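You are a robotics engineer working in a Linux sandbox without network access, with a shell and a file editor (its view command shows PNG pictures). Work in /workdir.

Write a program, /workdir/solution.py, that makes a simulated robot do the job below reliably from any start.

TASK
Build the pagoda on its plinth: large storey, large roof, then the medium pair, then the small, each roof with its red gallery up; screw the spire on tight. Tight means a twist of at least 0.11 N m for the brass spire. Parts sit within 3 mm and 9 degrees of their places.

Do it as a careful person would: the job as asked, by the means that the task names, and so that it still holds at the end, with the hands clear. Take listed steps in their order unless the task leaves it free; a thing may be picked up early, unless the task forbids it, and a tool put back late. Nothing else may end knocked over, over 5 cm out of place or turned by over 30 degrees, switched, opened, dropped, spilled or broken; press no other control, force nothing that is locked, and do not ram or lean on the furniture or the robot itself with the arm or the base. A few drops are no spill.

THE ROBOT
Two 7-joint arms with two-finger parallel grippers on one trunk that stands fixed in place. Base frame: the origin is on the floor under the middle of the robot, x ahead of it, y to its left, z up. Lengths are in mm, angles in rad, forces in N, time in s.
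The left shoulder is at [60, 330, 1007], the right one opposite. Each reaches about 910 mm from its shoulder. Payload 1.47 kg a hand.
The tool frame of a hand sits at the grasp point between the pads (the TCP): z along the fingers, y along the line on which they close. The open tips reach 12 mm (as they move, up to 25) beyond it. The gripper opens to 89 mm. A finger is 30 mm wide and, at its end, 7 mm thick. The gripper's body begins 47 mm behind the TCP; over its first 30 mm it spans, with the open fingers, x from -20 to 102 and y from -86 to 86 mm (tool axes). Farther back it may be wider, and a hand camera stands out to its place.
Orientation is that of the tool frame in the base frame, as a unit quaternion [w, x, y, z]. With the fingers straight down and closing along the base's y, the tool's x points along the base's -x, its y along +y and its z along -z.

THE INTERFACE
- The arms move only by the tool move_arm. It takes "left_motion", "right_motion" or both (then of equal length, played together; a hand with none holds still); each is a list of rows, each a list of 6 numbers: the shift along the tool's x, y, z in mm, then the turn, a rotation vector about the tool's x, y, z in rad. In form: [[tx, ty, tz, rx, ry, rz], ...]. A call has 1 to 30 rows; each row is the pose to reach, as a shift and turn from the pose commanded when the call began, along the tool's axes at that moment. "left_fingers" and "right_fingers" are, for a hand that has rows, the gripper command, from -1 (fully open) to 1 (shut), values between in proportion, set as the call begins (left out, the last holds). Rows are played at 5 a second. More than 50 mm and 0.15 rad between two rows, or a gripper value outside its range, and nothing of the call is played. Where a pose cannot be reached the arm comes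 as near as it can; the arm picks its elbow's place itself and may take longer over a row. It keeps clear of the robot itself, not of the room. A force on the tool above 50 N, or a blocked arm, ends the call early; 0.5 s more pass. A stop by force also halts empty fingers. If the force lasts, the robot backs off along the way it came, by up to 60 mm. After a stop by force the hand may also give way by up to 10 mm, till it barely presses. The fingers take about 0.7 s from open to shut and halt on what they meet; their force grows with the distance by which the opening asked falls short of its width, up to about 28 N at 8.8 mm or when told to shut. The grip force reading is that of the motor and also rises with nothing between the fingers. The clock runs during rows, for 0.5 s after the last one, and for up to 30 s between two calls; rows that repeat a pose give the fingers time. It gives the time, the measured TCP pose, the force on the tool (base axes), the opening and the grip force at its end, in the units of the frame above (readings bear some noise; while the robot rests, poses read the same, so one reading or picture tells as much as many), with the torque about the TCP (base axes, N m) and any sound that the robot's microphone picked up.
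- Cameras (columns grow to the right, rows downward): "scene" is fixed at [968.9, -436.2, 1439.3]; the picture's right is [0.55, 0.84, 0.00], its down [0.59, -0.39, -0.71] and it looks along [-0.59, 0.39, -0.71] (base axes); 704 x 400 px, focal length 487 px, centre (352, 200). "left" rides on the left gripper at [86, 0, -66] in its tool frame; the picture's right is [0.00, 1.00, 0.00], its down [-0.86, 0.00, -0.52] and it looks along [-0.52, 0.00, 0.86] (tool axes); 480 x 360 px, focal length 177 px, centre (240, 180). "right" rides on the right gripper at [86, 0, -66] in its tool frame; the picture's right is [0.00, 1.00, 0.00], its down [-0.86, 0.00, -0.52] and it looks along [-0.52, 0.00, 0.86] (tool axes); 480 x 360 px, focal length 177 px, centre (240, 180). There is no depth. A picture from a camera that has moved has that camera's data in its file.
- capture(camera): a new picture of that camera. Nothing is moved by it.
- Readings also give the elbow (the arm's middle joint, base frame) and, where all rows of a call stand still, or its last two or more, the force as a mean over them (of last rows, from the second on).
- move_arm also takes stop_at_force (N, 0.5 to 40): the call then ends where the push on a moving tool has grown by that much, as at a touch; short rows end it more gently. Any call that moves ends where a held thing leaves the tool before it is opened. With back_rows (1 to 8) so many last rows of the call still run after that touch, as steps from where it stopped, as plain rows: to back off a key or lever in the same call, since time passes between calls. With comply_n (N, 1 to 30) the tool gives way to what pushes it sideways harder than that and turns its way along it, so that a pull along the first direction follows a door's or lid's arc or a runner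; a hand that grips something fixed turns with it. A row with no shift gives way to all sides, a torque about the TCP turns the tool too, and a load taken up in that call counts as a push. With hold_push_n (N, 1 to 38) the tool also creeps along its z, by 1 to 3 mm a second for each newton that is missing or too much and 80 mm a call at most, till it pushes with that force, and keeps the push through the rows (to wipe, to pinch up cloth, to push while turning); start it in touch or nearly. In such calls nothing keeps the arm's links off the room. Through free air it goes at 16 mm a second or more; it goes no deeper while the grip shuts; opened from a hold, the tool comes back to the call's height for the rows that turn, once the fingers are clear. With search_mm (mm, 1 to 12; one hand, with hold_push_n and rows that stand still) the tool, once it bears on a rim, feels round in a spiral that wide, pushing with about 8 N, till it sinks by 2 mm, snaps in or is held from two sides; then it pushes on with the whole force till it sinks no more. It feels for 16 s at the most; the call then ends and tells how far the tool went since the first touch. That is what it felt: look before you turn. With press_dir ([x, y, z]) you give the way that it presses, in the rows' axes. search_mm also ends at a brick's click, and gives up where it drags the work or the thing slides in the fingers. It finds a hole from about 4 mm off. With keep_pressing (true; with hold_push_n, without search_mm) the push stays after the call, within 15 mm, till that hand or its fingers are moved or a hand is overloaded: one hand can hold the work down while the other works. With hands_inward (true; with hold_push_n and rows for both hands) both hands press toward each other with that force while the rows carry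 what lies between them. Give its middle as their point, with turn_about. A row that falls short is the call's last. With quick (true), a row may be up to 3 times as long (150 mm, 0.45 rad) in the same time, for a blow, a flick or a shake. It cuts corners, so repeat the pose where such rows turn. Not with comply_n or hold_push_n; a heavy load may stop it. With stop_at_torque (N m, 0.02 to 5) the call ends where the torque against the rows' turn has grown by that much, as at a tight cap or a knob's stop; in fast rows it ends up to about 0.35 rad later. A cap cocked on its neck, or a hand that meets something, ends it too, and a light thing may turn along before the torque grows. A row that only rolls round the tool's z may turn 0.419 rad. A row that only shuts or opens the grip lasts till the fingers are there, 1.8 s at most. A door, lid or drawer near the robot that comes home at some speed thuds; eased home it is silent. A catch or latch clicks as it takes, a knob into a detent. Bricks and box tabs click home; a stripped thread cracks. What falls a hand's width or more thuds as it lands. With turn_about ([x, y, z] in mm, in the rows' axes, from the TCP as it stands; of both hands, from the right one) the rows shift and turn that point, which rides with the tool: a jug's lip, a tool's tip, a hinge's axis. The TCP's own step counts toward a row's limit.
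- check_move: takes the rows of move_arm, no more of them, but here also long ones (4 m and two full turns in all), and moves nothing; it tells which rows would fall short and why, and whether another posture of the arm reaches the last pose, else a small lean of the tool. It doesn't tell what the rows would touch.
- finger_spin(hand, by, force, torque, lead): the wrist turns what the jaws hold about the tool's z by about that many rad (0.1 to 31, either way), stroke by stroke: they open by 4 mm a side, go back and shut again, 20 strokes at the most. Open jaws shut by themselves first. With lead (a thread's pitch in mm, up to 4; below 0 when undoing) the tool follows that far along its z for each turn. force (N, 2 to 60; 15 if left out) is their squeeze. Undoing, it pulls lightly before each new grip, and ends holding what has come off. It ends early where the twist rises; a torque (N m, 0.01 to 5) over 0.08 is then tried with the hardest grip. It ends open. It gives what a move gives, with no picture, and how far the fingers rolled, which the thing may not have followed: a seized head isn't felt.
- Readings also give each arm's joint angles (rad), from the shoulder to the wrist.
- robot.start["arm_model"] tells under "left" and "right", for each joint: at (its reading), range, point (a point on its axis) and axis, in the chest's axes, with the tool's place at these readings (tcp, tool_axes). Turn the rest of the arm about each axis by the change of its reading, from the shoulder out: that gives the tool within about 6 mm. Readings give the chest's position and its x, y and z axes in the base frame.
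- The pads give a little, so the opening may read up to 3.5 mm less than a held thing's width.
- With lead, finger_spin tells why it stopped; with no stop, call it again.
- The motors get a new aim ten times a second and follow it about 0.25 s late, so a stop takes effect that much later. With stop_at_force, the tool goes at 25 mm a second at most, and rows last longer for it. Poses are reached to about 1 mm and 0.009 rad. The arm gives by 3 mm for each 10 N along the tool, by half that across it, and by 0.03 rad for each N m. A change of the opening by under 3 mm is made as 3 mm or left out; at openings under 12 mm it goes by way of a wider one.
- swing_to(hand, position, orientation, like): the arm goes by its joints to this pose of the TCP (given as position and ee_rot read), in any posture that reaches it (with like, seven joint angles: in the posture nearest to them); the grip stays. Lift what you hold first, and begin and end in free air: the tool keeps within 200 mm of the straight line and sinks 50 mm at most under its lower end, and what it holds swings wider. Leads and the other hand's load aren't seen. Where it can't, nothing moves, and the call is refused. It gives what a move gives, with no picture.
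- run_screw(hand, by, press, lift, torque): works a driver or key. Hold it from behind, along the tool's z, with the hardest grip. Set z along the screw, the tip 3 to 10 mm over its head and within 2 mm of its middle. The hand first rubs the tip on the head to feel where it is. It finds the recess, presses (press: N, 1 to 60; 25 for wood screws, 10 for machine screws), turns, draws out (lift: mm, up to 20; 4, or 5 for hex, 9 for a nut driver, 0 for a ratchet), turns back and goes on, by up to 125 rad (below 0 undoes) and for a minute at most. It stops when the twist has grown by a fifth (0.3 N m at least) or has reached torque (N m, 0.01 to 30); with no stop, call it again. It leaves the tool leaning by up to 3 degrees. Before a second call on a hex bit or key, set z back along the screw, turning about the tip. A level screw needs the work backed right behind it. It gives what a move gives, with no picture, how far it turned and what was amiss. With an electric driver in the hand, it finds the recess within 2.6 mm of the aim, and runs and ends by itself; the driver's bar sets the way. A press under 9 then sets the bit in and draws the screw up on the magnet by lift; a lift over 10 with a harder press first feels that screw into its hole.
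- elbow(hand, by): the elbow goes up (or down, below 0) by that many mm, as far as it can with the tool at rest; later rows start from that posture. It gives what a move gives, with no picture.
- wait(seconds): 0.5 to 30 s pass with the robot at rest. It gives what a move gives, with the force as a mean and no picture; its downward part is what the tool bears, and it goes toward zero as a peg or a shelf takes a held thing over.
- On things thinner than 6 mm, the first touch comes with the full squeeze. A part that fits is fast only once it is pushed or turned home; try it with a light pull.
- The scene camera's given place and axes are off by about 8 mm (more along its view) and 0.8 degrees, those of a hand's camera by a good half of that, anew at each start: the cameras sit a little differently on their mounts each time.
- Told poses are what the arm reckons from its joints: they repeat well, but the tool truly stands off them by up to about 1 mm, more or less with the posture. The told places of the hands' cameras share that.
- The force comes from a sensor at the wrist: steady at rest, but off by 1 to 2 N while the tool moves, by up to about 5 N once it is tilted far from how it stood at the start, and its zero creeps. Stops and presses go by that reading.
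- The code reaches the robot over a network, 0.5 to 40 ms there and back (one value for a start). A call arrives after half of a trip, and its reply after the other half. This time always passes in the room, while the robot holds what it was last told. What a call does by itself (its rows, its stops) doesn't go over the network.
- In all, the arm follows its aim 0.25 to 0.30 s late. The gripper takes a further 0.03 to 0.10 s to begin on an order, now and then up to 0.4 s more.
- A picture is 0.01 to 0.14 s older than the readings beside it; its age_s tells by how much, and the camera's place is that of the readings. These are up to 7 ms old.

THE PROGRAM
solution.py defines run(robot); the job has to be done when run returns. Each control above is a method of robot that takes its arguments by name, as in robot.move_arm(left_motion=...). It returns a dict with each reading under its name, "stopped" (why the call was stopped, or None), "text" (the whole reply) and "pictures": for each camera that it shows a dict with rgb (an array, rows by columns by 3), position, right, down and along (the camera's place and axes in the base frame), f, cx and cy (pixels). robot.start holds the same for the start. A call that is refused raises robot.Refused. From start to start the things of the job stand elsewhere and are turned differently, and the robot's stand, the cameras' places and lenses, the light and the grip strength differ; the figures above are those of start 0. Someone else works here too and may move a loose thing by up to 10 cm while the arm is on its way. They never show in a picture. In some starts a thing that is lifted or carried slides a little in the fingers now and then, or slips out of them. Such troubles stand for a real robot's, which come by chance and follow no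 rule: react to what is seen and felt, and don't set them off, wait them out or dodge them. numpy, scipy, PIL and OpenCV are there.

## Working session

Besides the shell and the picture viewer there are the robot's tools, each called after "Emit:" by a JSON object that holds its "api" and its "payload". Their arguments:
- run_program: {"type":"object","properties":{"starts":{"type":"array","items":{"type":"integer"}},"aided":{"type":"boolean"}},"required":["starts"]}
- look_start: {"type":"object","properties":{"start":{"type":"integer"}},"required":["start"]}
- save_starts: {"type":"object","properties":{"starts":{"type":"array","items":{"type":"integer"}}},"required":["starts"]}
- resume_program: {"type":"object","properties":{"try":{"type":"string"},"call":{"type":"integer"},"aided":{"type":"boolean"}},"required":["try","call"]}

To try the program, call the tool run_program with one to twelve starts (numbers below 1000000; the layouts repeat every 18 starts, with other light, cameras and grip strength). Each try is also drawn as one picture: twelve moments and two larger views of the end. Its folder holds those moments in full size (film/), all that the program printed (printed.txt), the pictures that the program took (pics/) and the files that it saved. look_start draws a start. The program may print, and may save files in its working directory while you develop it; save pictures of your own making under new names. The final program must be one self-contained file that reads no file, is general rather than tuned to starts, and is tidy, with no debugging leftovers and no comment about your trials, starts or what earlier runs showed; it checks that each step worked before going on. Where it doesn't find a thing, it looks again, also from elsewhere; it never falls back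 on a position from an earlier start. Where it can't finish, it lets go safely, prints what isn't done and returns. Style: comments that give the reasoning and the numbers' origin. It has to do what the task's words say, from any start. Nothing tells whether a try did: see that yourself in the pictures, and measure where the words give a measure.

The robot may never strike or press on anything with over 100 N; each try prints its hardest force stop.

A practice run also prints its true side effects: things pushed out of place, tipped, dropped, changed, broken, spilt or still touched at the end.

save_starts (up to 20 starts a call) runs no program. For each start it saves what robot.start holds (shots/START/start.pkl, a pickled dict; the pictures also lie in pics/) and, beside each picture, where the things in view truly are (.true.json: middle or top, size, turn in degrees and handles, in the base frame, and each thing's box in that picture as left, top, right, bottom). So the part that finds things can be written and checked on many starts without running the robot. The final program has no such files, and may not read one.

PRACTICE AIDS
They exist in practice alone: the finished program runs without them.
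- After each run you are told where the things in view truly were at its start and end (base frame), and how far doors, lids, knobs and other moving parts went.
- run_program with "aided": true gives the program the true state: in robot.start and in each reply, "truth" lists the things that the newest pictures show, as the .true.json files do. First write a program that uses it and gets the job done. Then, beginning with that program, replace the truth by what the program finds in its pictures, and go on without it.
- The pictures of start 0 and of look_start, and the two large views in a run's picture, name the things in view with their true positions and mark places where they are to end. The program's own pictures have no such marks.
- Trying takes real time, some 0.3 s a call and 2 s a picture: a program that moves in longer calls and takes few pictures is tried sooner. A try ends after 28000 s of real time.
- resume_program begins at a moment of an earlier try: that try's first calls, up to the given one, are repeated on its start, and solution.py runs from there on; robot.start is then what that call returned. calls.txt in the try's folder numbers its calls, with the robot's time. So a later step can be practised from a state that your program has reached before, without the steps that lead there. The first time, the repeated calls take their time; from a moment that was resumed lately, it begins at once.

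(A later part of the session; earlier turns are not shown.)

```bash
cd /workdir && cat src/c2_vision.py
```

```text
# ---- Seeing

FLAT = np.array([1, 1, 0, 0, 0, 1])  # the ways in which a thing on the table can move


def ramp(values, zero, one):
    return np.clip((values - zero) / (one - zero), 0, 1)


def blur(image, pixels):
    return cv2.GaussianBlur(image, (0, 0), pixels)


def lookup(image, pixels, interpolation=cv2.INTER_LINEAR):
    """The image's values at a 2D array of pixel places; 0 outside it."""
    return cv2.remap(image, pixels.astype(np.float32), None, interpolation)


def nudged(pose, twists):
    """Copies of a pose, each shifted and then turned about its own origin."""
    poses = np.tile(pose, (len(twists), 1, 1))
    poses[:, :3, :3] = Rotation.from_rotvec(twists[:, 3:]).as_matrix() @ pose[:3, :3]
    poses[:, :3, 3] += twists[:, :3]
    return poses


class View:
    """A picture, prepared for matching shapes. mount corrects the camera's told place."""

    def __init__(self, picture, mount, arm=None):
        self.rgb = picture["rgb"].astype(np.float32)
        self.mount, self.f = mount, picture["f"]
        self.centre = np.array([picture["cx"], picture["cy"]]) - 0.5
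        self.told = frame(picture["position"], Rotation.from_matrix(np.transpose(
            [picture["right"], picture["down"], picture["along"]])).as_rotvec())
        self.hand, self.cover = np.eye(4), []
        if arm:
            pad, tip = arm.opening / 2, tip_reach(arm.opening)
            finger = [box((-15, pad, tip - 40), (15, pad + 8, tip)),
                      box((-17, pad + 2, -60), (17, pad + 16, tip - 17)),
                      box((-20, pad + 4, -90), (20, 90, tip - 33))]
            self.hand = arm.pose
            self.cover = [box((-36, -70, -150), (36, 70, -45)), *finger,
                          *(planes * (1, -1, 1, 1) for planes in finger)]
        # Ratios of the channels don't change with the light's strength. Redness: red paint
        # 0.55, table -0.1, brass -0.6. Warmth: grey 0.2, floor 0.45, table 0.7, brass 1.3.
        red, green, blue = np.log(blur(self.rgb, 0.7) + 8).transpose(2, 0, 1)
        redness, warmth = red - 2 * green + blue, red - blue
        painted = ramp(redness, 0.03, 0.3) * ramp(warmth, 0.15, 0.35)
        grey = ramp(warmth, 0.6, 0.35) * (1 - painted)
        self.wood = (ramp(warmth, 0.3, 0.5) * ramp(warmth, 1.1, 0.9)
                     * ramp(redness, -0.24, -0.17) * (1 - painted) * ramp(green, 3.7, 4.0))
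        brass = ramp(warmth - redness, 0.95, 1.35) * ramp(redness, -0.15, -0.3)
        glint = ramp(green, 5.0, 5.3) * cv2.morphologyEx(brass, cv2.MORPH_CLOSE, np.ones((7, 7)))
        self.paints = {RED: painted, TILE: grey * ramp(green, 5.3, 4.9), WINDOW: 1 - painted,
                       STONE: grey * ramp(blur(green, 2), 3.3, 3.8) * ramp(blur(green, 2), 5.45, 5.25),
                       BRASS: np.maximum(brass, glint)}
        # Edge directions as doubled angles: the same for both polarities, 0 in speckle.
        smooth = blur(self.rgb, 0.6)
        dx, dy = (cv2.Sobel(smooth, -1, *order, scale=1 / 8) for order in ((1, 0), (0, 1)))
        floor = (2 + 0.06 * smooth.mean(2)) ** 2
        self.slopes = np.dstack([(dx * dx - dy * dy).sum(2), 2 * (dx * dy).sum(2)])
        self.slopes /= (0.5 * (dx * dx + dy * dy).sum(2) + 0.5 * cv2.dilate((dx * dx + dy * dy).sum(2), None) + floor)[..., None]

    @property
    def pose(self):
        return self.told @ self.mount.pose

    def seen_from(self, thing):
        """The camera's pose in the frame that the thing's pose is given in."""
        return np.linalg.inv(self.hand) @ self.pose if thing.holder else self.pose

    def pixels(self, points):
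        """Where points, given in the camera's axes, show."""
        return self.centre + self.f * points[..., :2] / np.maximum(points[..., 2:], 1)

    def values(self, image, points):
        """An image's values at a 2D array of points in the base frame."""
        return lookup(image, self.pixels(apply(np.linalg.inv(self.pose), points)))


class Sighting(Estimate):
    """A thing's shape, fitted to one picture."""

    def __init__(self, view, thing, pose, doubt, others=()):
        super().__init__(pose, doubt)
        self.view, self.thing, self.eye = view, thing, view.seen_from(thing)
        self.screens = [(view.hand, view.cover)] + [
            (view.hand @ other.pose if other.holder else other.pose, other.shape.solids)
            for other in others if other is not thing and other.pose is not None]
        self.quality = 0.0
        self.select()

    @property
    def middle(self):
        return apply(self.pose, self.thing.height / 2 * Z)

    def select(self):
        """Keep the spots and edge points that can show at the present pose."""
        view, shape = self.view, self.thing.shape
        to_camera = np.linalg.inv(self.eye) @ self.pose
        eye = np.linalg.inv(to_camera)[:3, 3]

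        def unhidden(rows):
            points = apply(to_camera, rows[:, :3])
            keep = (np.abs(view.pixels(points) - view.centre) < view.centre - 4).all(1)
            keep &= ~hidden(rows[:, :3], eye, shape.solids)
            for pose, solids in self.screens:
                local = np.linalg.inv(pose) @ view.pose
                keep &= ~hidden(apply(local, points), local[:3, 3], solids, 0.5)
            return rows[keep]

        edges, spots = shape.edges, shape.spots
        one, two = (((eye - edges[:, :3]) * edges[:, k:k + 3]).sum(1) > 0 for k in (6, 9))
        edges = edges[np.where(edges[:, 12], one ^ two, one | two)]
        self.edges = unhidden(edges)
        self.showing = len(self.edges) / max(1, len(edges))
        rays = eye - spots[:, :3]
        spots = np.c_[spots, (rays * spots[:, 3:6]).sum(1) / norm(rays) ** 3]
        spots = spots[spots[:, 7] > 0]
        self.spots = unhidden(spots[RANDOM.permutation(len(spots))[:800]])[:250]
        return len(self.edges) > 15 and len(self.spots) > 15

    def project(self, poses, edges):
        """Pixels of edge points, and the edges' directions there, for many poses."""
        to_camera = np.linalg.inv(self.eye) @ poses
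        axes = to_camera[:, :3, :3].transpose(0, 2, 1)
        points = edges[:, :3] @ axes + to_camera[:, None, :3, 3]
        pixels = self.view.pixels(points)
        along = self.view.pixels(points + 0.1 * edges[:, 3:6] @ axes) - pixels
        return pixels, along / (norm(along)[..., None] + 1e-9)

    def paint_match(self, poses):
        """The share of the thing's picture that has the right paint, less the rest."""
        to_camera = np.linalg.inv(self.eye) @ poses
        pixels = self.view.pixels(self.spots[:, :3] @ to_camera[:, :3, :3].transpose(0, 2, 1)
                                  + to_camera[:, None, :3, 3])
        total = weights = 0
        for paint in np.unique(self.spots[:, 6]):
            mine = self.spots[:, 6] == paint
            areas = self.spots[mine, 7] / math.sqrt(self.spots[mine, 7].sum())
            total = total + lookup(self.view.paints[int(paint)], pixels[:, mine]) @ areas
            weights += areas.sum()
        return total / weights

    def match(self, poses):
        pixels, along = self.project(poses, self.edges[::1 + len(self.edges) // 250])
        slopes = lookup(self.view.slopes, pixels)
        u, v = along[..., 0], along[..., 1]
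        agree = slopes[..., 0] * (v * v - u * u) - slopes[..., 1] * 2 * u * v
        return agree.mean(1) + 1.5 * self.paint_match(poses)

    def evidence(self):
        """How far the match beats chance, which scores 1, times the size in the picture."""
        (pixels,), _ = self.project(self.pose[None], self.edges)
        return (self.match(self.pose[None])[0] - 1) * norm(pixels.std(0))

    def search(self, spread, rounds=6, count=150, peers=()):
        """Random search that narrows down on the best tenth of each round; returns the score.

        Peers are sightings in other pictures, which the same pose has to suit as well.
        """
        covariance = np.diag(np.square(spread))
        for _ in range(rounds):
            showing = [one for one in (self, *peers) if one.select()]
            if not showing:
                return -1
            twists = RANDOM.multivariate_normal(np.zeros(6), covariance, count)
            twists[0] = 0
            poses = nudged(self.pose, twists)
            scores = sum(one.match(poses) for one in showing)
            best = np.argsort(-scores)[:count // 10]
            away = twists[best] - twists[best[0]]
            covariance = 0.1 * covariance + 0.6 * away.T @ away / len(away)
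            for one in (self, *peers):
                one.pose = poses[best[0]]
        return scores.max()

    def trace(self, reach):
        """Across each edge point, find the nearest clear step in colour, to a part of a pixel."""
        (pixels,), (along,) = self.project(self.pose[None], self.edges)
        across = along[:, ::-1] * (1, -1)
        offsets = np.arange(-reach - 1, reach + 1.1, 0.25)
        line = pixels[:, None] + offsets[:, None] * across[:, None]
        colours = sum(lookup(self.view.rgb, line + k * along[:, None], cv2.INTER_CUBIC)
                      for k in (-1, 0, 1)) / 3
        steps = norm(colours[:, 6:] - colours[:, :-6])
        steps /= 5 + 0.1 * colours.mean((1, 2))[:, None]  # 1 is about the grain
        before, at, after, offsets = steps[:, :-2], steps[:, 1:-1], steps[:, 2:], offsets[4:-4]
        peaks = np.where((at > before) & (at >= after) & (at > 1), np.sqrt(at), 0)
        best = np.arange(len(at)), (peaks * np.exp(-(offsets / reach) ** 2)).argmax(1)
        bend = np.minimum(before[best] - 2 * at[best] + after[best], -1e-6)
        offset = offsets[best[1]] + 0.125 * (before[best] - after[best]) / bend
        found = peaks[best] > 0
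        self.points, self.across = self.edges[found, :3], across[found]
        self.pixels = (pixels + offset[:, None] * across)[found]
        self.weights = ramp(at[best][found], 0.5, 3)
        return np.mean(found * np.exp(-(np.minimum(np.abs(offset), 9) / 0.7) ** 2))

    def misses(self, pose):
        """How far the traced edges lie off, and how that changes with the pose and the mount."""
        view = self.view
        eye = view.seen_from(self.thing)
        arms = self.points @ pose[:3, :3].T
        points = (arms + pose[:3, 3] - eye[:3, 3]) @ eye[:3, :3]
        misses = ((view.pixels(points) - self.pixels) * self.across).sum(1)
        depth = np.maximum(points[:, 2:], 1)
        pull = view.f / depth * np.c_[self.across, -(self.across * points[:, :2] / depth).sum(1)]
        on_thing = pull @ eye[:3, :3].T
        return (misses, np.c_[on_thing, np.cross(arms, on_thing)],
                -np.c_[pull, np.cross(points, pull)])

    def lies_at(self, pose):
        """One picture tells a place to 4 mm across the line of sight, to 14 along it."""
        ray, off = (pose - self.eye)[:3, 3], (self.pose - pose)[:3, 3]
        return norm(np.cross(ray, off)) < 4 * norm(ray) and norm(off) < 14

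    def miss(self, pose):
        return np.median(np.abs(self.misses(pose)[0]))

    def refine(self):
        """Settle the pose on the traced edges and judge the fit, from 0 to 1."""
        covariance = self.covariance
        for reach in (2.5, 1.5):
            if not self.select():
                return self
            self.trace(reach)
            adjust([(self, self)], soft=reach / 3)
            self.covariance = covariance
        self.support, self.colour = self.trace(1.5), self.paint_match(self.pose[None])[0]
        self.quality = self.support * self.colour
        return self


def adjust(pairs, mounts=(), soft=0.5):
    """Robust least squares: move the estimates of (sighting, estimate) pairs, and the mounts.

    Neighbouring edge points err alike, so a sighting counts as 30 points good to 0.3 pixels.
    """
    estimates = list(dict.fromkeys([estimate for _, estimate in pairs] + list(mounts)))
    slots = {estimate: slice(6 * k, 6 * k + 6) for k, estimate in enumerate(estimates)}
    prior = np.linalg.inv(block_diag(*(estimate.covariance for estimate in estimates)))
    moved = np.zeros(len(prior))
    for width in soft * np.array([8, 4, 2, 1, 1, 1] if len(pairs) > 1 else [2, 1, 1]):
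        normal, slope = prior.copy(), prior @ moved
        for sighting, estimate in pairs:
            misses, by_pose, by_mount = sighting.misses(estimate.pose)
            rows = np.zeros((len(misses), len(prior)))
            rows[:, slots[estimate]] = by_pose
            if sighting.view.mount in slots:
                rows[:, slots[sighting.view.mount]] = by_mount
            weights = sighting.weights / (1 + (misses / width) ** 2)
            weights *= 30 / max(30, len(misses)) / 0.3 ** 2
            normal += rows.T * weights @ rows
            slope += rows.T * weights @ misses
        step = -np.linalg.solve(normal, slope)
        moved += step
        for estimate, slot in slots.items():
            estimate.pose = nudged(estimate.pose, step[None, slot])[0]
    covariance = np.linalg.inv(normal)
    for estimate, slot in slots.items():
        estimate.covariance = covariance[slot, slot]


def sight(view, thing, others, spread=None):
    """Fit the thing near the pose where it is believed to be; if that is poor, farther out."""
    doubt = np.sqrt(np.diag(thing.covariance))
    spread = doubt if spread is None else np.array(spread)
    sightings = []
    for scale in (0.5, 1, 1, 2, 2):
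        sighting = Sighting(view, thing, thing.pose, np.maximum(doubt, spread), others)
        sighting.search(scale * spread)
        sightings.append(sighting.refine())
        if len(sightings) > 1 and max(one.quality for one in sightings) > 0.6:
            break
    return max(sightings, key=lambda one: one.quality)


def table_grid(region, height):
    """Points 3 mm apart between the region's two corners, at a height over the table."""
    x, y = np.meshgrid(*(np.arange(low, high, 3.0) for low, high in np.transpose(region)))
    return np.dstack([x, y, np.full_like(x, TABLE_Z + height)])


def align(view, others):
    """Shift a camera's mount till it shows the red faces where the other views do."""
    grid = table_grid([(150, -500), (850, 550)], 25)
    own, *rest = (blur(one.values(one.paints[RED], grid), 2) for one in (view, *others))
    overlap = cv2.matchTemplate(sum(rest), own[20:-20, 20:-20], cv2.TM_CCORR)
    shift = 3.0 * (np.array(cv2.minMaxLoc(overlap)[3]) - 20)
    view.mount.pose = shifted(view.mount.pose, np.r_[shift, 0] @ view.told[:3, :3])


def find_corner(views):
    """The table's front right corner: where the views begin to agree on wood at its height."""
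    def begin(profile):
        level = np.percentile(profile, 90)
        if level < 0.2:
            raise Trouble("the table is not to be seen")
        return np.cumsum(np.where(profile > 0.4 * level, 1, -0.5)).argmin()

    grid = table_grid([(150, -600), (750, 250)], 0)
    wood = sum(view.values(view.wood + view.paints[RED], grid) for view in views)
    seen = sum(view.values(np.ones_like(view.wood), grid) for view in views)
    wood = (wood / np.maximum(seen, 2)) ** 2
    front = begin(wood[len(wood) // 2:].mean(0))
    return grid[begin(wood[:, front + 3:front + 18].mean(1)), front, :2]


def blobs(view, paint, height, region):
    """Middles of the patches of a paint that lie within a region of the table."""
    grid = table_grid(region, height)
    plan = view.values(view.paints[paint], grid)
    size = {RED: 3, BRASS: 3}.get(paint, 8)
    patch = blur(plan, size) - 0.7 * blur(plan, 2 * size)
    peaks = (patch == cv2.dilate(patch, np.ones((2 * size + 5,) * 2))) & (patch > 0.08)
    return grid[peaks][np.argsort(-patch[peaks])][:14] * (1, 1, 0)


def candidates(view, thing, region, screens):
    """Fit the thing to every patch that it may be."""
    found = []
    for rest in thing.rests[:None if thing.tumbled else 1]:
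        paint = TILE if thing.paint == RED and rest[2, 2] < -0.5 else thing.paint
        square = thing.paint != BRASS and abs(rest[2, 2]) > 0.99
        height = max(22, thing.height - 10) if paint == RED else 12
        for place in blobs(view, paint, height, region):
            best, score = None, 0.9
            for yaw in np.arange(0, 90 if square else 360, 45) * DEG:
                sighting = Sighting(view, thing, frame(place, yaw * Z) @ rest,
                                    (5, 5, 1, 0.01, 0.01, 0.2), screens)
                value = sighting.search(FLAT * (7, 7, 0, 0, 0, 0.25), 2, 100)
                if value > score:
                    best, score = sighting, value
            if best:
                best.search(FLAT * (3, 3, 0, 0, 0, 0.12), 3, 100)
                found.append(best.refine())
    return [sighting for sighting in found if sighting.showing > 0.6 and sighting.quality > 0.2]


def assign(fits, things, least):
    """Give each thing its best fit, if its fits' squared qualities add up to the least.

    Fits at the same place add up over the views, and each place goes to one thing only.
    """
    places, votes, best = [], {}, {}
    for fit in fits:
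        middle = fit.middle[:2]
        if not places or norm(places - middle).min() > 35:  # no two middles lie that close
            places.append(middle)
        key = things.index(fit.thing), norm(places - middle).argmin()
        seen = votes.setdefault(key, {})
        seen[fit.view] = max(seen.get(fit.view, 0), fit.quality)
        best[key] = max(best.get(key, fit), fit,  # a hand's camera is nearer
                        key=lambda one: one.quality + 0.3 * bool(one.view.cover))
    table = np.zeros((len(things), len(places)))
    for key, seen in votes.items():
        table[key] = sum(quality ** 2 for quality in seen.values())
    assign.table = table  #DBG
    return {things[key[0]]: best[key] for key in zip(*linear_sum_assignment(-table))
            if table[key] > least}


def locate(views, fits, others):
    """The pose that suits all views, for a thing that may have landed on something else.

    Each fit takes it to lie on the table, so it may truly be up to 30 mm up the line of sight.
    """
    spread, results = (6, 6, 6, 0.15, 0.15, 0.15), []
    for fit, rise in itertools.product(fits, (4, 22)):
        ray = fit.eye[:3, 3] - fit.middle
        pose = shifted(fit.pose, ray * rise / ray[2])
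        first, *rest = (Sighting(view, fit.thing, pose, spread, others) for view in views)
        first.search(spread, 4, peers=rest)
        first.search(np.divide(spread, 3), 4, peers=rest)
        results.append((sum(one.evidence() for one in (first, *rest) if one.select()), first.pose))
    locate.results = results  #DBG
    return max(results, key=lambda result: result[0])[1]
```

```bash
cd /workdir && cat src/e_grasps.py src/f_bench.py
```

```text
# ---- Ways to hold and carry the parts. A way is (grasp, cost, the tool's route).

LOW = 42  # a carried part passes 12 mm over the waiting parts and the books
CARRY = POST_TOP + 22  # height of its underside on the way over the post
SPARE = 16  # the open fingers leave 8 mm on either side


def quarter_turns(pose, count=4):
    return [pose @ turn(k * 2 * math.pi / count * Z) for k in range(count)]


def from_above(grip, lowest, tilt=0.0, back=0.0):
    """The tool, tilted toward x and this far behind the z axis, its pads' corner at lowest."""
    height = lowest + tip_reach(grip) * math.cos(tilt) + 15 * abs(math.sin(tilt))
    return frame([-back, 0, height]) @ tool(0, tilt)


def grasps(part, seat):
    """Tool poses, in the part's frame, with which it can go down to its seat, and their costs."""
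    if part.kind == "spire":
        # Across the cup the pads end 2 mm under its base, so that they clear the gallery.
        across = frame([7 - tip_reach(part.grip), 0, 13], 90 * DEG * Y)
        return [(across @ turn(math.pi * Z), 0), (across, 1), (from_above(part.grip, 4), 0)]
    lowest = 13.5 if part.kind == "roof" else 0.4 * part.height  # 13.5: just over the tiles
    # Over a low seat the post would run into the palm; at 33 degrees it passes ahead of it.
    leans = [(33, 13, 0)] if seat < 100 else [(30, 8, 0), (12, 0, 0.2), (-25, -4, 0.8)]
    return [(from_above(part.grip, lowest, tilt * DEG, back), cost) for tilt, back, cost in leans]


def raised(grip, height):
    """The tool, drawn upward in the plane of its pads."""
    return shifted(grip, height * (Z - grip[2, 1] * grip[:3, 1]))


def pickups(part, seat):
    """The ways down to the part, with the pads about level and the hand above them."""
    alike = quarter_turns(part.pose)
    if part.kind == "storey":  # it is the same upside down
        alike += quarter_turns(part.pose @ frame(part.height * Z, math.pi * X))
    outer = (part.grip + SPARE) / 2 + 7
    tips = list(itertools.product((-15, 15), (-outer, outer), [tip_reach(part.grip + SPARE)]))
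    for (grasp, cost), pose in itertools.product(grasps(part, seat), alike):
        grip = pose @ grasp
        slant = abs(grip[2, 1])
        if slant < 0.45 and grip[2, 2] < -0.45 and apply(grip, tips)[:, 2].min() > TABLE_Z + 1:
            yield grasp, cost + 3 * slant, [raised(grip, CARRY), grip]


def berth(part):
    """The part clears the large roof from this far off the post, however both are turned."""
    return max(0.71 * part.width, part.height) + 0.71 * 92 + 10


def detour(part, pagoda, spot):
    """Four places that lead the part round the pagoda, the last of them at the spot."""
    post = complex(*pagoda.middle[:2])
    start, end = complex(*part.middle[:2]) - post, complex(*spot) - post
    arc = start * (end / start) ** np.linspace(0, 1, 4)
    arc = post + arc * np.maximum(1, berth(part) / np.abs(arc))
    return np.c_[arc.real, arc.imag]


def low_carry(grip, part, places, yaw):
    """Tool poses that take the part low through the places, so that a fall is short."""
    held = shifted(grip, -part.middle * (1, 1, 0))
    yaws = np.linspace(0, math.remainder(yaw, 2 * math.pi), len(places))
    return [frame([*place, LOW], turned * Z) @ held for place, turned in zip(places, yaws)]


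def yaw_between(a, b):
    """How far the line on which the fingers close turns from tool pose a to b."""
    return math.atan2(b[1, 1], b[0, 1]) - math.atan2(a[1, 1], a[0, 1])


def risers(part, bench):
    """The five best paths to a place beside the pagoda at which to rise, with their costs.

    What falls from the post's height tumbles 100 mm or more, so the table's edges should be far.
    """
    def cost(path):
        return (max(0, 240 - min(path[-1] - bench.corner)) / 100
                + norm(np.diff(path, axis=0)).sum() / 400)

    paths = [detour(part, bench.pagoda, bench.pagoda.middle[:2] + berth(part) * pose[:2, 0])
             for pose in quarter_turns(np.eye(4), 12)]
    return [(path, cost(path)) for path in sorted(paths, key=cost)[:5]]


def viewpoints(part, foot, grasp):
    """Two poses of a held part from which the camera sees past it to the post, in stereo."""
    if abs(grasp[2, 2]) < 0.5:  # with a level hand the camera looks down beyond the part
        ahead, aside, height = -65, 50, CARRY - 8
    else:  # otherwise under it; the more so, the lower the camera hangs
        ahead, aside, height = part.width / 2 + (15 if grasp[0, 2] < 0.1 else -5), 28, CARRY
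    return [foot @ frame([ahead, side * aside, height]) for side in (-1, 1)]


def ways_to_post(part, bench):
    """Low across the table, up beside the pagoda, past both viewpoints and down the post."""
    pagoda, spire = bench.pagoda, part.kind == "spire"
    seat, paths = pagoda.height + 6 * spire, risers(part, bench)
    feet = quarter_turns(pagoda.levelled(pagoda.pose), 16 if spire else 4)
    for (grasp, cost, (above, grip)), foot in itertools.product(pickups(part, seat), feet):
        high = viewpoints(part, foot, grasp) + [shifted(foot, CARRY * Z), shifted(foot, seat * Z)]
        high = [pose @ grasp for pose in high]
        for path, risk in paths:
            low = low_carry(grip, part, path, yaw_between(grip, high[0]))
            risen = shifted(high[0], (low[-1] - high[0])[:3, 3] * (1, 1, 0))
            yield grasp, cost + risk, [above, grip, *low, risen, *high]
        # Where the arm has no room low down, the part has to rise on the spot.
        yield grasp, cost + 4, [above, grip, *[raised(grip, LOW)] * 4, raised(above, 20), *high]


def ways_to_spots(part, bench, spots):
    """To put the part down elsewhere, lying as it does now and turned in any way."""
    rest, spire = part.rest_near(part.pose), part.kind == "spire"
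    ground = frame([*apply(rest, 12 * Z)[:2], TABLE_Z])  # under its middle, or the spire's cup
    for side, tilt, (rank, spot), yaw in itertools.product(
            quarter_turns(np.linalg.inv(rest) @ ground, 2 if spire else 4),
            np.arange(-40, 41, 20) * DEG, enumerate(spots), np.arange(0, 360, 30) * DEG):
        grasp = side @ from_above(part.span(side), 4 if spire else 13.5, tilt, 12 * math.sin(tilt))
        grip, down = part.pose @ grasp, frame([*spot, 0], yaw * Z) @ rest @ grasp
        low = low_carry(grip, part, detour(part, bench.pagoda, spot), yaw_between(grip, down))
        awry = part.overturned * abs(math.sin(yaw))  # the next move is easiest straight ahead
        if abs(grip[2, 1]) < 0.45:
            yield grasp, 0.1 * rank + abs(tilt) + 3 * awry, [
                raised(grip, CARRY), grip, *low, raised(down, LOW), down]


def ways_to_flip(roof, bench):
    """To right a roof that lies on its gallery: one pad scoops up an eave till it topples."""
    for pose, side in itertools.product(quarter_turns(roof.pose), (-1, 1)):
        eave = apply(pose, (-roof.width / 2, 0, 3))
        under = frame(eave - 10 * Z, math.atan2(pose[1, 0], pose[0, 0]) * Z)
        # Leaning sideways by 40 degrees, the open hand's knuckle stays 20 mm over the table.
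        hand = tool(0, 40 * DEG) @ frame([-FULL_OPENING / 2, 0, -tip_reach(FULL_OPENING)],
                                         side * 90 * DEG * Z)
        # The arc is a little flatter than the eave's own, so that the pad stays under it.
        rise = TABLE_Z + roof.width - 8 - eave[2]
        arc = [(11 + 1.15 * roof.width * share, 0, rise * share * (2 - share))
               for share in np.linspace(0, 1.3, 9)]
        path = [(-6, 0, CARRY), (-6, 0, 0), *arc, (arc[-1][0], 0, CARRY)]
        landing = apply(under, 1.7 * roof.width * X)[:2]
        gaps_to = [norm(thing.middle[:2] - landing) - 0.6 * (roof.width + thing.width)
                   for thing in bench.things if thing is not roof]  # the pagoda comes first
        edge = min(landing - bench.corner)
        if eave[2] > TABLE_Z + 18.5 and gaps_to[0] > 0 and edge > roof.width / 2:
            cost = abs(edge - 170) / 100 + max(0, -min(gaps_to)) / 30 + 3 * abs(pose[2, 1])
            route = [under @ frame(place) @ hand for place in path]
            yield np.linalg.inv(pose) @ route[1], cost, route

# ---- Keeping track of the table

MOUNT_DOUBT = (5, 5, 5, 0.01, 0.01, 0.01)
ON_TABLE = (4, 4, 0.7, 0.004, 0.004, 0.1)
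PROPPED = (2, 2, 2, 0.04, 0.04, 0.04)
SEEN = 0.33  # a true fit scores 0.45 to 0.8


class Bench:
    """What is known of the things on the table, and the looking that keeps it true."""

    def __init__(self, robot):
        readings = dict(robot.start)
        self.robot = robot
        self.arms = [Arm(robot, side, readings) for side in ("left", "right")]
        self.mounts = {name: Estimate(np.eye(4), MOUNT_DOUBT)
                       for name in ("scene", "left", "right")}
        self.calibrated = set()
        self.pagoda, *self.loose = make_things()
        self.spire = self.loose[-1]
        self.tiers = [(10, POST_TOP), (88, 22)]  # widths and tops of the pagoda's bulk
        self.planner = self.corner = None

    @property
    def region(self):
        """The part of the table that the arms can reach, with 30 mm to spare at its edges."""
        return np.array([self.corner - 30, self.corner + (400, 900)])

    @property
    def things(self):
        return [thing for thing in (self.pagoda, *self.loose) if thing.pose is not None]

    def look(self, arm=None):
        name = arm.side if arm else "scene"
        return View(self.robot.capture(camera=name)["pictures"][name], self.mounts[name], arm)

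    def measure(self, views, thing, doubt=ON_TABLE, least=1):
        """Refine a thing's pose; False unless so many views agree on it near where it was."""
        if thing.pose is None:
            return False
        if not thing.holder:
            thing.settle()
        thing.set(thing.pose, doubt)
        sightings = [sight(view, thing, self.things) for view in views]
        note(self, sightings)  #DBG
        if min(one.quality for one in sightings) < SEEN: log('  poor', thing.name, [round(one.quality, 2) for one in sightings])  #DBG
        sightings = [one for one in sightings if one.quality > SEEN]
        if len(sightings) < least:
            return False
        adjust([(one, thing) for one in sightings])
        report(self, thing, sightings)  #DBG
        return sum(one.miss(thing.pose) < 1 for one in sightings) >= least

    def check_on_post(self, views, part, least=1):
        """Find out whether so many views show the part on top of what is built so far."""
        before, rise = part.pose, 2 * (part is self.spire)  # its thread takes it down by 4 mm
        seat = self.pagoda.pose @ frame((self.pagoda.height + rise) * Z)
        part.set(seat, (1, 1, 1 + rise, 0.005, 0.005, 0.02))
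        sightings = [sight(view, part, self.things) for view in views]
        note(self, sightings)  #DBG
        log('  on post?', part.name, *['%.2f/%.1f %s %s' % (one.quality, one.showing, (one.pose - seat)[:3, 3].round(), 'Y' if one.lies_at(seat) else 'n') for one in sightings])  #DBG
        part.on_post = sum(one.quality > 0.42 and one.lies_at(seat) for one in sightings) >= least
        part.pose = seat if part.on_post else before
        return part.on_post

    def add_to_pagoda(self, part):
        pagoda = self.pagoda
        self.loose.remove(part)
        pagoda.shape.add(part.shape, pagoda.height)
        self.tiers += [(part.width, pagoda.height + 4), (part.grip, pagoda.height + part.height)]
        pagoda.paint, pagoda.height = part.paint, pagoda.height + part.height

    def mark_obstacles(self, but=None):
        self.planner.loose = [part.bounds for part in self.loose
                              if part is not but and part.pose is not None]
        if self.pagoda.pose is not None:
            self.planner.pagoda = [(self.pagoda.pose, (width / 2, width / 2, top))
                                   for width, top in self.tiers]
        if self.spire.on_post:
            self.planner.pagoda.append(self.spire.bounds)

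    def free_spots(self, part):
        """Three places of bare table, as near as can be to a handy one before the plinth."""
        view, grid = self.look(), table_grid(self.region, 0)
        size = (part.width + 30) // 3
        room = cv2.blur(view.values(view.wood, grid), (size, size), borderType=cv2.BORDER_CONSTANT)
        places = grid[room > 0.8][:, :2]
        for thing in self.things:
            if thing is not part:  # 0.7 of a square's width reaches its corners
                places = places[norm(places - thing.middle[:2])
                                > 0.7 * (part.width + thing.width) + 35]
        handy, spots = (self.pagoda.middle[0] - 120, self.pagoda.middle[1] / 2), []
        while len(places) and len(spots) < 3:
            spots.append(places[norm(places - handy).argmin()].tolist())
            places = places[norm(places - spots[-1]) > 70]
        log('  spots', spots)  #DBG
        return spots

    def plan(self, part, ways, opening, pagoda_from=math.inf):
        """Bring an arm with a calibrated camera to the start of the best of the part's ways."""
        for _ in range(len(self.arms) + 1):
            self.mark_obstacles(but=part)
            choices = list(ways(part, self))
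            if not choices:
                raise NoWay(f"the {part.name} lies so that it can't be gripped")
            grips, costs, routes = zip(*choices)
            arm, choice = self.planner.begin(routes, costs, opening, pagoda_from)
            if arm in self.calibrated:
                break
            self.calibrate(arm)
        return arm, grips[choice], routes[choice]

    def overlook(self, centre, arm=None):
        """Three pictures from above, shifted, turned and tilted, and one from the scene camera."""
        height = TABLE_Z + 270 + 60 * self.spire.on_post
        routes, costs = [], []
        for heading, (x, y) in itertools.product(
                range(0, 360, 45), ((0, 0), (-90, 0), (-60, 120), (-60, -120), (-190, 0))):
            above = frame([centre[0] + x, centre[1] + y, height], heading * DEG * Z)
            routes.append([above @ frame([0, -40, 0]) @ tool(-55 * DEG, 0),
                           above @ frame([-50, 0, 0]) @ tool(0, 25 * DEG),
                           above @ frame([0, 40, 0]) @ tool(55 * DEG, 0)])
            costs.append((math.hypot(x, y) / 140) ** 2)
        self.mark_obstacles()
        if arm:
            _, choice = self.planner.take(self.planner.options(arm, routes, costs, FULL_OPENING))
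        else:
            arm, choice = self.planner.begin(routes, costs, FULL_OPENING)
        views = []
        for pose in routes[choice]:
            arm.go(pose, opening=FULL_OPENING, rest=1)
            views.append(self.look(arm))
        return views + [self.look()]

    def calibrate(self, arm):
        """Find how the cameras truly sit: only then do turned views agree on the things."""
        views = self.overlook(self.pagoda.middle, arm)
        things = [thing for thing in self.things if not thing.on_post]
        for thing in things:
            thing.settle()
            thing.set(thing.pose, (10, 10, 0.5, 0.002, 0.002, 0.1))
        pairs = [(sight(view, thing, self.things, (8, 8, 4, 0.01, 0.01, 0.08)), thing)
                 for view in views for thing in things]
        note(self, [s for s, _ in pairs])  #DBG
        pairs = [(one, thing) for one, thing in pairs if one.quality > 0.42 and one.showing > 0.5]
        mounts = self.mounts[arm.side], self.mounts["scene"]
        doubts = [mount.covariance for mount in mounts]
        for _ in range(2):  # the second time without things that were misread or moved
            for mount, doubt in zip(mounts, doubts):
                mount.covariance = doubt
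            adjust(pairs, mounts)
            log('  calib', len(pairs), 'mount', between(np.eye(4), mounts[0].pose) * [1, 1, 1, 1e3, 1e3, 1e3], np.sqrt(np.diag(mounts[0].covariance))[:3], 'res', np.percentile([0] + [one.miss(thing.pose) for one, thing in pairs], [50, 90, 100]))  #DBG
            pairs = [(one, thing) for one, thing in pairs if one.miss(thing.pose) < 0.7]
        if np.diag(mounts[0].covariance).max() > 1.5 ** 2:
            raise Trouble(f"the {arm.side} camera could not be calibrated")
        self.calibrated.add(arm)

    def find(self, views, things):
        """Look for the things all over the table; returns those that were found."""
        screens = [] if self.pagoda in things else [self.pagoda]
        fits = [fit for view, thing in itertools.product(views, things)
                for fit in candidates(view, thing, self.region, screens)]
        found = assign(fits, things, least=0.3 ** 2 * (len(views) + 0.5))
        note(self, list(found.values()))  #DBG
        for thing, fit in found.items():
            thing.set(thing.levelled(fit.pose), ON_TABLE)
        log('  find', *['%s %s%s' % (t.name, np.sort(assign.table[i])[::-1][:2], (t.middle[:2].round(), round(t.pose[2, 2], 1)) if t in found else 'MISSING') for i, t in enumerate(things)])  #DBG
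        return [thing for thing in things
                if (self.find_fallen(views, thing, fits) if thing.tumbled else thing in found)]

    def find_fallen(self, views, part, fits):
        """Try the part's eight best fits that are not of other things; True if views agree."""
        taken = np.array([thing.middle for thing in self.things if thing is not part])
        fits = [fit for fit in fits if fit.thing is part and norm(taken - fit.middle).min() > 30]
        if not fits:
            return False
        before = part.pose
        part.pose = locate(views, sorted(fits, key=lambda fit: -fit.quality)[:8], self.things)
        seen = self.measure(views, part, PROPPED, least=3)
        log('  fallen', seen, part.middle.round(), np.degrees(np.arccos(part.pose[2, :3])).round(), np.sort([r[0] for r in locate.results])[::-1])  #DBG
        part.settle()
        if not seen:
            part.pose = before
        return seen

    def take_stock(self):
        """Look at everything anew, from one place after another, till the next part is found."""
        part, standing = self.loose[0], False
        spots = [thing.middle for thing in (self.pagoda, part) if thing.pose is not None]
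        for spot in spots + [self.corner + (170, y) for y in (220, 470, 70, 720)]:
            try:
                views = self.overlook(spot)
            except NoWay:
                continue
            if not standing:
                standing = self.measure(views, self.pagoda, least=2)
            if not standing and self.find(views, [self.pagoda]):
                standing = True
                self.measure(views, self.pagoda)
            if standing and (self.check_on_post(views, part, least=3)
                             or part in self.find(views, self.loose)):
                return
        part.tumbled = True
        raise Trouble(f"the {(part if standing else self.pagoda).name} is not to be found")

    def first_look(self):
        """Find the table and the things before anything moves."""
        views = [self.look(arm) for arm in self.arms] + [self.look()]
        align(views[2], views[:2])
        self.corner = find_corner(views)
        log('corner', self.corner)  #DBG
        self.planner = Planner(self.arms, self.corner)
        self.find(views, [self.pagoda, *self.loose])

    def survey(self):
        if not self.planner:
            self.first_look()
        self.mark_obstacles()
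        self.planner.park(self.arms[1])
        if len(self.things) <= len(self.loose):
            self.take_stock()
        self.calibrate(self.planner.active)
```

```bash
cd /workdir && cat src/g_stack.py src/h_screw.py
```

```text
# ---- Stacking

IN_HAND = (3, 1, 3, 0.003, 0.08, 0.003)  # the pads leave a part free to slide and to pivot
UNPIVOTED = (3, 1, 3, 0.003, 0.003, 0.003)
AS_GRIPPED = (0.7, 0.5, 0.7, 0.003, 0.003, 0.003)


class Errand:
    """One attempt at doing something with a part, by the best of some ways."""

    def __init__(self, bench, part, ways, opening, **options):
        self.bench, self.part, self.pagoda, self.opening = bench, part, bench.pagoda, opening
        self.arm, self.grasp, self.route = bench.plan(part, ways, opening, **options)
        self.origin = self.route[1] @ np.linalg.inv(self.grasp)

    def approach(self):
        """Come down to the part, looking twice on the way, as it may be moved meanwhile."""
        arm, part = self.arm, self.part
        arm.way_out, goal = [self.route[0]], self.route[1]
        unturned = np.linalg.inv(self.origin) @ part.pose  # the route may use a like side of it
        for height in (100, 32):
            arm.go(raised(goal, height), opening=self.opening, rest=1)
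            if not self.bench.measure([self.bench.look(arm)], part):
                raise Lost(part)
            part.settle()
            self.origin = part.pose @ np.linalg.inv(unturned)
            goal = self.origin @ self.grasp
            change = between(self.route[1], goal)
            if norm(change[:3]) > 12 or norm(change[3:]) > 0.2:  # the route no longer holds
                raise Lost(part)
        arm.way_out.insert(0, raised(goal, 32))
        arm.go(raised(goal, 28), goal, step=5, stop_at_force=5)


class Flip(Errand):
    """Tips a roof that has landed upside down back onto its eaves."""

    def __init__(self, bench, roof):
        super().__init__(bench, roof, ways_to_flip, FULL_OPENING)

    def run(self):
        self.approach()
        correction = self.origin @ self.grasp @ np.linalg.inv(self.route[1])
        self.arm.move(*(correction @ self.route[2:-1]), step=5, stop_at_force=6)
        self.arm.way_out = [shifted(self.arm.pose, (self.route[-1] - self.arm.pose)[2, 3] * Z)]
        self.arm.withdraw()
        self.bench.take_stock()


class Transport(Errand):
    """Picks a part up and carries it; deliver says what becomes of it."""

    def __init__(self, bench, part, ways, **options):
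        widest = part.span(np.eye(4))
        if widest > FULL_OPENING:
            raise NoWay(f"the {part.name} is too wide to be gripped as it lies")
        super().__init__(bench, part, ways, min(widest + SPARE, FULL_OPENING), **options)

    def run(self):
        self.approach()
        self.grip()
        try:
            self.arm.go(shifted(self.arm.pose, 20 * Z), step=8)
            self.arm.go(*self.route[2:7])
            inject(self)  #DBG
            self.deliver()
        except Trouble:
            if self.part.holder:
                self.give_up()
            raise

    def grip(self):
        arm, part = self.arm, self.part
        arm.set_fingers(0)
        log('  grip', arm.opening, arm.read('grip_force'))  #DBG
        if abs(arm.opening - part.span(self.grasp)) > 1.8:  # the parts differ by 2.7 mm or more
            self.release()
            raise Lost(part)
        off = between(self.origin @ self.grasp, arm.pose)
        off *= (1, 0, 1, 0, 1, 0)  # the pads centre the part and square it
        part.holder, part.pose = arm, np.linalg.inv(self.grasp @ frame(off[:3], off[3:]))

    def check_hold(self, view):
        """Measure how the part sits in the fingers."""
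        part, gripped = self.part, self.part.pose

        def fits(doubt):
            part.pose = gripped
            return self.bench.measure([view], part, doubt)

        if part is self.bench.spire:  # slim and glinting, it shows too little for a free fit
            seen = fits(AS_GRIPPED) or fits(UNPIVOTED)
        else:
            seen = fits(IN_HAND)
            if seen and norm(between(gripped, part.pose)[3:]) < 1.2 * DEG:  # a picture's error
                fits(UNPIVOTED)
        if not seen:
            part.pose = gripped
            raise Trouble(f"the {part.name} sits askew in the fingers")
        slid = between(np.linalg.inv(self.grasp), part.pose)
        if norm(slid[:3]) > 2 or norm(slid[3:]) > 0.03: log('  SLID', part.name, slid * [1, 1, 1, 57, 57, 57])  #DBG
        if norm(slid[:3]) > 12 or norm(slid[3:]) > 15 * DEG:
            raise Trouble(f"the {part.name} has slid in the fingers")

    def release(self):
        arm, part = self.arm, self.part
        if part.holder:
            part.holder, part.pose = None, arm.pose @ part.pose
        arm.set_fingers(self.opening)

    def set_down(self, place):
        """Lower the part by feel, as it may hang lower than is known, and let it go."""
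        arm, part = self.arm, self.part
        down = place @ np.linalg.inv(part.pose)
        arm.move(shifted(down, 40 * Z), step=20)
        arm.move(shifted(down, -3 * Z), step=3, stop_at_force=3)
        self.release()
        part.pose = part.levelled(part.pose)
        arm.way_out = [shifted(arm.pose, 40 * Z), shifted(down, CARRY * Z)]

    def give_up(self):
        """Take the part back to where it came from, unless it has fallen or is on the post."""
        arm, part = self.arm, self.part
        *aside, height = (arm.pose @ part.pose - self.pagoda.pose)[:3, 3]
        log('  give up', arm.opening, round(norm(aside)), round(height))  #DBG
        arm.way_out = [shifted(arm.pose, (CARRY - height) * Z)]
        if arm.opening > 3 and (norm(aside) > 10 or height > POST_TOP):
            # Go back from the leg of the route that the hand is nearest to.
            places = np.array(self.route[2:8])[:, :3, 3]
            away = norm(places - arm.pose[:3, 3])
            leg = np.argmin(away[:-1] + away[1:] - norm(np.diff(places, axis=0)))
            arm.move(*self.route[2 + leg:1:-1], step=20)
            self.set_down(self.origin)
        self.release()
        part.pose, part.tumbled = part.levelled(part.pose), True


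class Relay(Transport):
    """Moves a part to a handier place, for when no arm can take it straight to the post."""

    def __init__(self, bench, part):
        spots = bench.free_spots(part)
        super().__init__(bench, part, lambda *scene: ways_to_spots(*scene, spots))

    def deliver(self):
        self.set_down(self.route[-1] @ np.linalg.inv(self.grasp))
        self.arm.withdraw()


class Delivery(Transport):
    """Puts a part on the post."""

    def __init__(self, bench, part):
        super().__init__(bench, part, ways_to_post, pagoda_from=9)
        self.foot = self.pagoda.levelled(self.route[-1] @ np.linalg.inv(self.grasp))

    def holding_at(self, height, offset=np.eye(4)):
        """The tool's pose that holds the part on the post's axis, this high over the table."""
        return self.foot @ offset @ frame(height * Z) @ np.linalg.inv(self.part.pose)

    def deliver(self):
        arm, part, bench = self.arm, self.part, self.bench
        for _ in range(3):  # a part that misses the post may have slid, so each try aims anew
            self.aim()
            arm.go(self.holding_at(CARRY), self.holding_at(POST_TOP + 5), step=15)
            arm.go(self.holding_at(POST_TOP + 4), rest=1)  # a short move ends more exactly
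            if self.perch() if part is bench.spire else self.thread():
                break
            arm.go(self.holding_at(CARRY), step=5, stop_at_force=4)
        else:
            raise Trouble(f"the {part.name} does not go onto the post")
        arm.way_out = [self.holding_at(CARRY)]
        if part is bench.spire:  # draw the fingers off it first
            away = arm.pose @ frame(-70 * Z)
            arm.way_out = [away, shifted(away, 30 * Z)]
        self.release()
        arm.withdraw()
        if not bench.check_on_post([bench.look(arm), bench.look()], part):
            part.tumbled = True
            raise Lost(part)

    def aim(self):
        """Measure the held part and the pagoda with the same camera, so that its errors cancel."""
        arm, bench, part, pagoda = self.arm, self.bench, self.part, self.pagoda
        views = []
        for pose in viewpoints(part, self.foot, self.grasp):
            arm.go(pose @ np.linalg.inv(part.pose), rest=1)
            views.append(bench.look(arm))
        self.check_hold(views[1])
        facing = turn(between(pagoda.levelled(pagoda.pose), self.foot)[3:])
        if not bench.measure(views, pagoda, least=2):
            raise Lost(pagoda)
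        # The post is plumb, and what is measured best is the place of its top.
        self.foot = pagoda.levelled(pagoda.pose @ facing)
        self.foot[:3, 3] = apply(pagoda.pose, POST_TOP * Z) - POST_TOP * Z

    def lower(self, height, step, force, offset):
        """Lower the part till it meets this force; returns the height at which it ends."""
        arm, part = self.arm, self.part
        arm.move(self.holding_at(height, offset), step=step, stop_at_force=force)
        log('   lower', height, '->', round((arm.pose @ part.pose - self.foot)[2, 3], 1), arm.read('contact_force'))  #DBG
        if abs(arm.opening - part.grip) > 3:
            raise Lost(part)
        return (arm.pose @ part.pose - self.foot)[2, 3]

    def thread(self):
        """Slowly over stud and taper (they end at 162), briskly down, slowly onto the seat."""
        seat = self.pagoda.height
        # The hole has 2 degrees of play, and the aim errs most along the line of sight.
        for twist, ahead, force in ((0, 0, 4), (2, -0.8, 6), (-2, 0.8, 6), (-2, -1.2, 6),
                                    (2, 1.2, 6), (0, 0, 9)):
            offset = frame(ahead * X, twist * DEG * Z)
            height = self.lower(157, 1.5, force, offset)
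            if height < 159:
                break
            if height > POST_TOP - 4:  # it stands on the stud: the hole was missed
                return False
            self.arm.go(shifted(self.arm.pose, 3 * Z))
        else:
            return False
        for force in (4, 7):
            if height > seat + 8:
                height = self.lower(seat + 5, 5, force, offset)
        return height < seat + 10 and self.lower(seat - 3, 1, 4, offset) < seat + 2

    def perch(self):
        """Set the spire on the stud: unless it has missed, it sinks 5 mm, down to the thread."""
        for aside in ((0, 0), (1.5, 0), (-1.5, 0), (0, 1.5), (0, -1.5)):
            moved = frame([*aside, 0])
            if any(aside):
                self.arm.go(shifted(self.arm.pose, 4 * Z), self.holding_at(POST_TOP + 3, moved))
            if self.lower(POST_TOP - 8, 0.7, 3, moved) < POST_TOP - 2.5:
                return True
        return False


# ---- Screwing

FLAT_ANGLE = 36 * DEG  # the cup has ten flats
STROKE = 90 * DEG
LOOSE_GRIP = 42  # 8 mm clear of the cup on either side
SEATED = 0.05  # N m; the free thread takes under 0.03
TIGHT = 0.15  # N m; 0.11 is asked, a reading is good to 0.02, the plinth slides at 0.2


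def ways_to_spire(spire, bench):
    """In from the side, since high over a far plinth is out of reach; then the strokes."""
    pagoda = bench.pagoda
    grasp = from_above(spire.grip, 10.5)  # 6.5 mm up the cup, while that stands 4 mm high
    for foot, side in itertools.product(quarter_turns(pagoda.levelled(pagoda.pose), 16), (-1, 1)):
        low = shifted(foot, pagoda.height * Z) @ grasp
        beside = low @ frame([side * 70, 0, -2])
        yield grasp, 0, [shifted(beside, 20 * Z), beside, low,
                         low @ turn(-1.15 * STROKE * Z), low, low @ turn(1.3 * STROKE * Z)]


def ways_to_eaves(pagoda):
    """A level hand, its camera down, passes under the turning one to the top roof's eaves."""
    for foot in quarter_turns(pagoda.levelled(pagoda.pose)):
        hold = foot @ frame([-15, 0, pagoda.height - 25]) @ tool(0, 90 * DEG)
        yield [hold @ frame([-30, 0, -110]), hold @ frame(-60 * Z), hold]


class Screwing:
    """Turns the spire down and tight, while the other hand steadies the pagoda.

    Where that hand can't reach, only its weight holds the plinth. A side push of 1.4 N at the
    spire then tips it onto an edge, and it turns along. So the turning hand yields to that push.
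    """

    def __init__(self, bench):
        self.bench, self.spire, self.pagoda = bench, bench.spire, bench.pagoda
        self.arm, _, self.route = bench.plan(self.spire, ways_to_spire, LOOSE_GRIP, 1)
        self.helper = bench.planner.other(self.arm)
        self.steadied, self.zero = False, None

    def run(self):
        self.reach_in()
        try:
            self.steady()
            self.turn_down()
        finally:
            self.arm.set_fingers(LOOSE_GRIP)
            if self.helper.way_out:
                self.helper.set_fingers(FULL_OPENING)
                self.bench.planner.retire(self.helper)
        self.arm.withdraw()
        self.check_spire()

    def check_spire(self):
        bench = self.bench
        views = [bench.look(self.arm), bench.look()]
        if not (bench.measure(views[:1], self.pagoda) and bench.check_on_post(views, self.spire)):
            raise Lost(self.spire)

    def reach_in(self):
        arm = self.arm
        arm.go(self.route[0], opening=LOOSE_GRIP, rest=1)
        self.check_spire()
        moved = (apply(self.pagoda.pose, POST_TOP * Z) - self.route[2][:3, 3]) * (1, 1, 0)
        start, beside, low = (shifted(pose, moved) for pose in self.route[:3])
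        arm.way_out = [beside, start]
        arm.go(beside, low, step=5, stop_at_force=4)
        arm.way_out = [low, beside, start]

    def steady(self):
        """Take hold of the top roof, and by it of the square post."""
        helper, planner = self.helper, self.bench.planner
        routes = list(ways_to_eaves(self.pagoda))
        with contextlib.suppress(NoWay):
            _, choice = planner.take(planner.options(helper, routes, 0, FULL_OPENING, 1))
            start, before, hold = routes[choice]
            helper.way_out = [before, start]
            helper.go(before, opening=FULL_OPENING, rest=1)
            if not helper.move(hold, step=5, stop_at_force=3):
                helper.set_fingers(0)
                self.steadied = abs(helper.opening - 68) < 3.5  # the small roof's width
        log('  STEADY', self.steadied, helper.opening, helper.read('contact_force'))  #DBG

    def turn_down(self):
        self.grip()  # the pads feel only the push across them; the first stroke does the other way
        self.arm.set_fingers(LOOSE_GRIP)
        self.roll_back()
        twist = 0
        for _ in range(24):  # the thread has four turns, or 16 strokes
            if twist >= SEATED or self.stroke():
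                twist = self.tighten()
                if twist >= TIGHT:
                    return
        raise Trouble("the spire does not get tight")

    @property
    def rolled(self):
        """How far the hand has rolled from where the strokes begin."""
        return between(self.route[2], self.arm.pose)[5] + STROKE

    def roll_back(self):
        """Go back by whole flats, so that the pads meet the cup as before, and look."""
        self.arm.roll(-FLAT_ANGLE * round(self.rolled / FLAT_ANGLE - 0.2), 0.4)
        self.plinth_turn()

    def plinth_turn(self):
        """How far the plinth has turned along since the last look."""
        if self.steadied:
            self.bench.look(self.arm); log('   TRUE', *[Spy.T[k]['yaw'] for k in ('pagoda plinth', 'brass spire') if k in Spy.T])  #DBG
            return 0
        before = self.pagoda.pose
        if not self.bench.measure([self.bench.look(self.arm)], self.pagoda):
            raise Lost(self.pagoda)
        return -between(before, self.pagoda.pose)[5]

    @property
    def load(self):
        return self.arm.load - self.zero

    def ease(self, angle):
        """Roll a little and yield to the side push: 0.15 mm a newton is the arm's own give."""
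        self.arm.roll(angle, angle, shift=np.r_[0.2 * self.load[:2], 0])
        self.seq.append(self.load[[0, 1, 3]])  #DBG

    def grip(self):
        arm = self.arm
        arm.call("wait", seconds=0.5)
        self.zero = arm.load
        arm.set_fingers(0)
        if abs(arm.opening - self.spire.grip) > 1.8:
            raise Lost(self.spire)
        self.seq = [self.load[[0, 1, 3]]]  #DBG
        for _ in range(8):
            if norm(self.load[:2]) > 0.4 and self.load[3] < SEATED:
                self.ease(0.025)  # without a roll the arm ignores shifts of under 1 mm
        log('    grip', arm.opening, *self.seq)  #DBG

    def stroke(self):
        """A quarter turn, so that grips take turns at centring both ways; True at the seat."""
        arm = self.arm
        self.grip()
        seated = self.load[3] >= SEATED or arm.roll(
            STROKE, 0.1, shift=0.25 * Z, stop_at_torque=SEATED)  # the pitch is 1 mm
        log('  stroke', round(self.rolled, 2), self.load, bool(seated))  #DBG
        arm.set_fingers(LOOSE_GRIP)
        if self.rolled > 1.3 * STROKE and not seated:
            self.roll_back()
        return seated

    def tighten(self):
        """Turn on in steps that add 0.017 N m each; returns the twist that two readings reach.

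        A stop by torque won't do here: the hand runs on and then comes back, undoing it.
        """
        self.roll_back()
        self.grip()
        twists = [0]
        for count in range(1, 31):
            self.ease(0.04)
            twists.append(self.load[3])
            twist = sorted(twists)[-2]
            if twist >= TIGHT or count % 6 == 0 and self.plinth_turn() > 5 * DEG:
                break
            if count >= 10 and twist < SEATED:  # a false alarm
                break
        log('  tighten', self.arm.opening, np.array(twists), '\n   push', np.array([norm(s[:2]) for s in self.seq]), 'fz', self.load[2])  #DBG
        self.arm.set_fingers(LOOSE_GRIP)
        return twist
```

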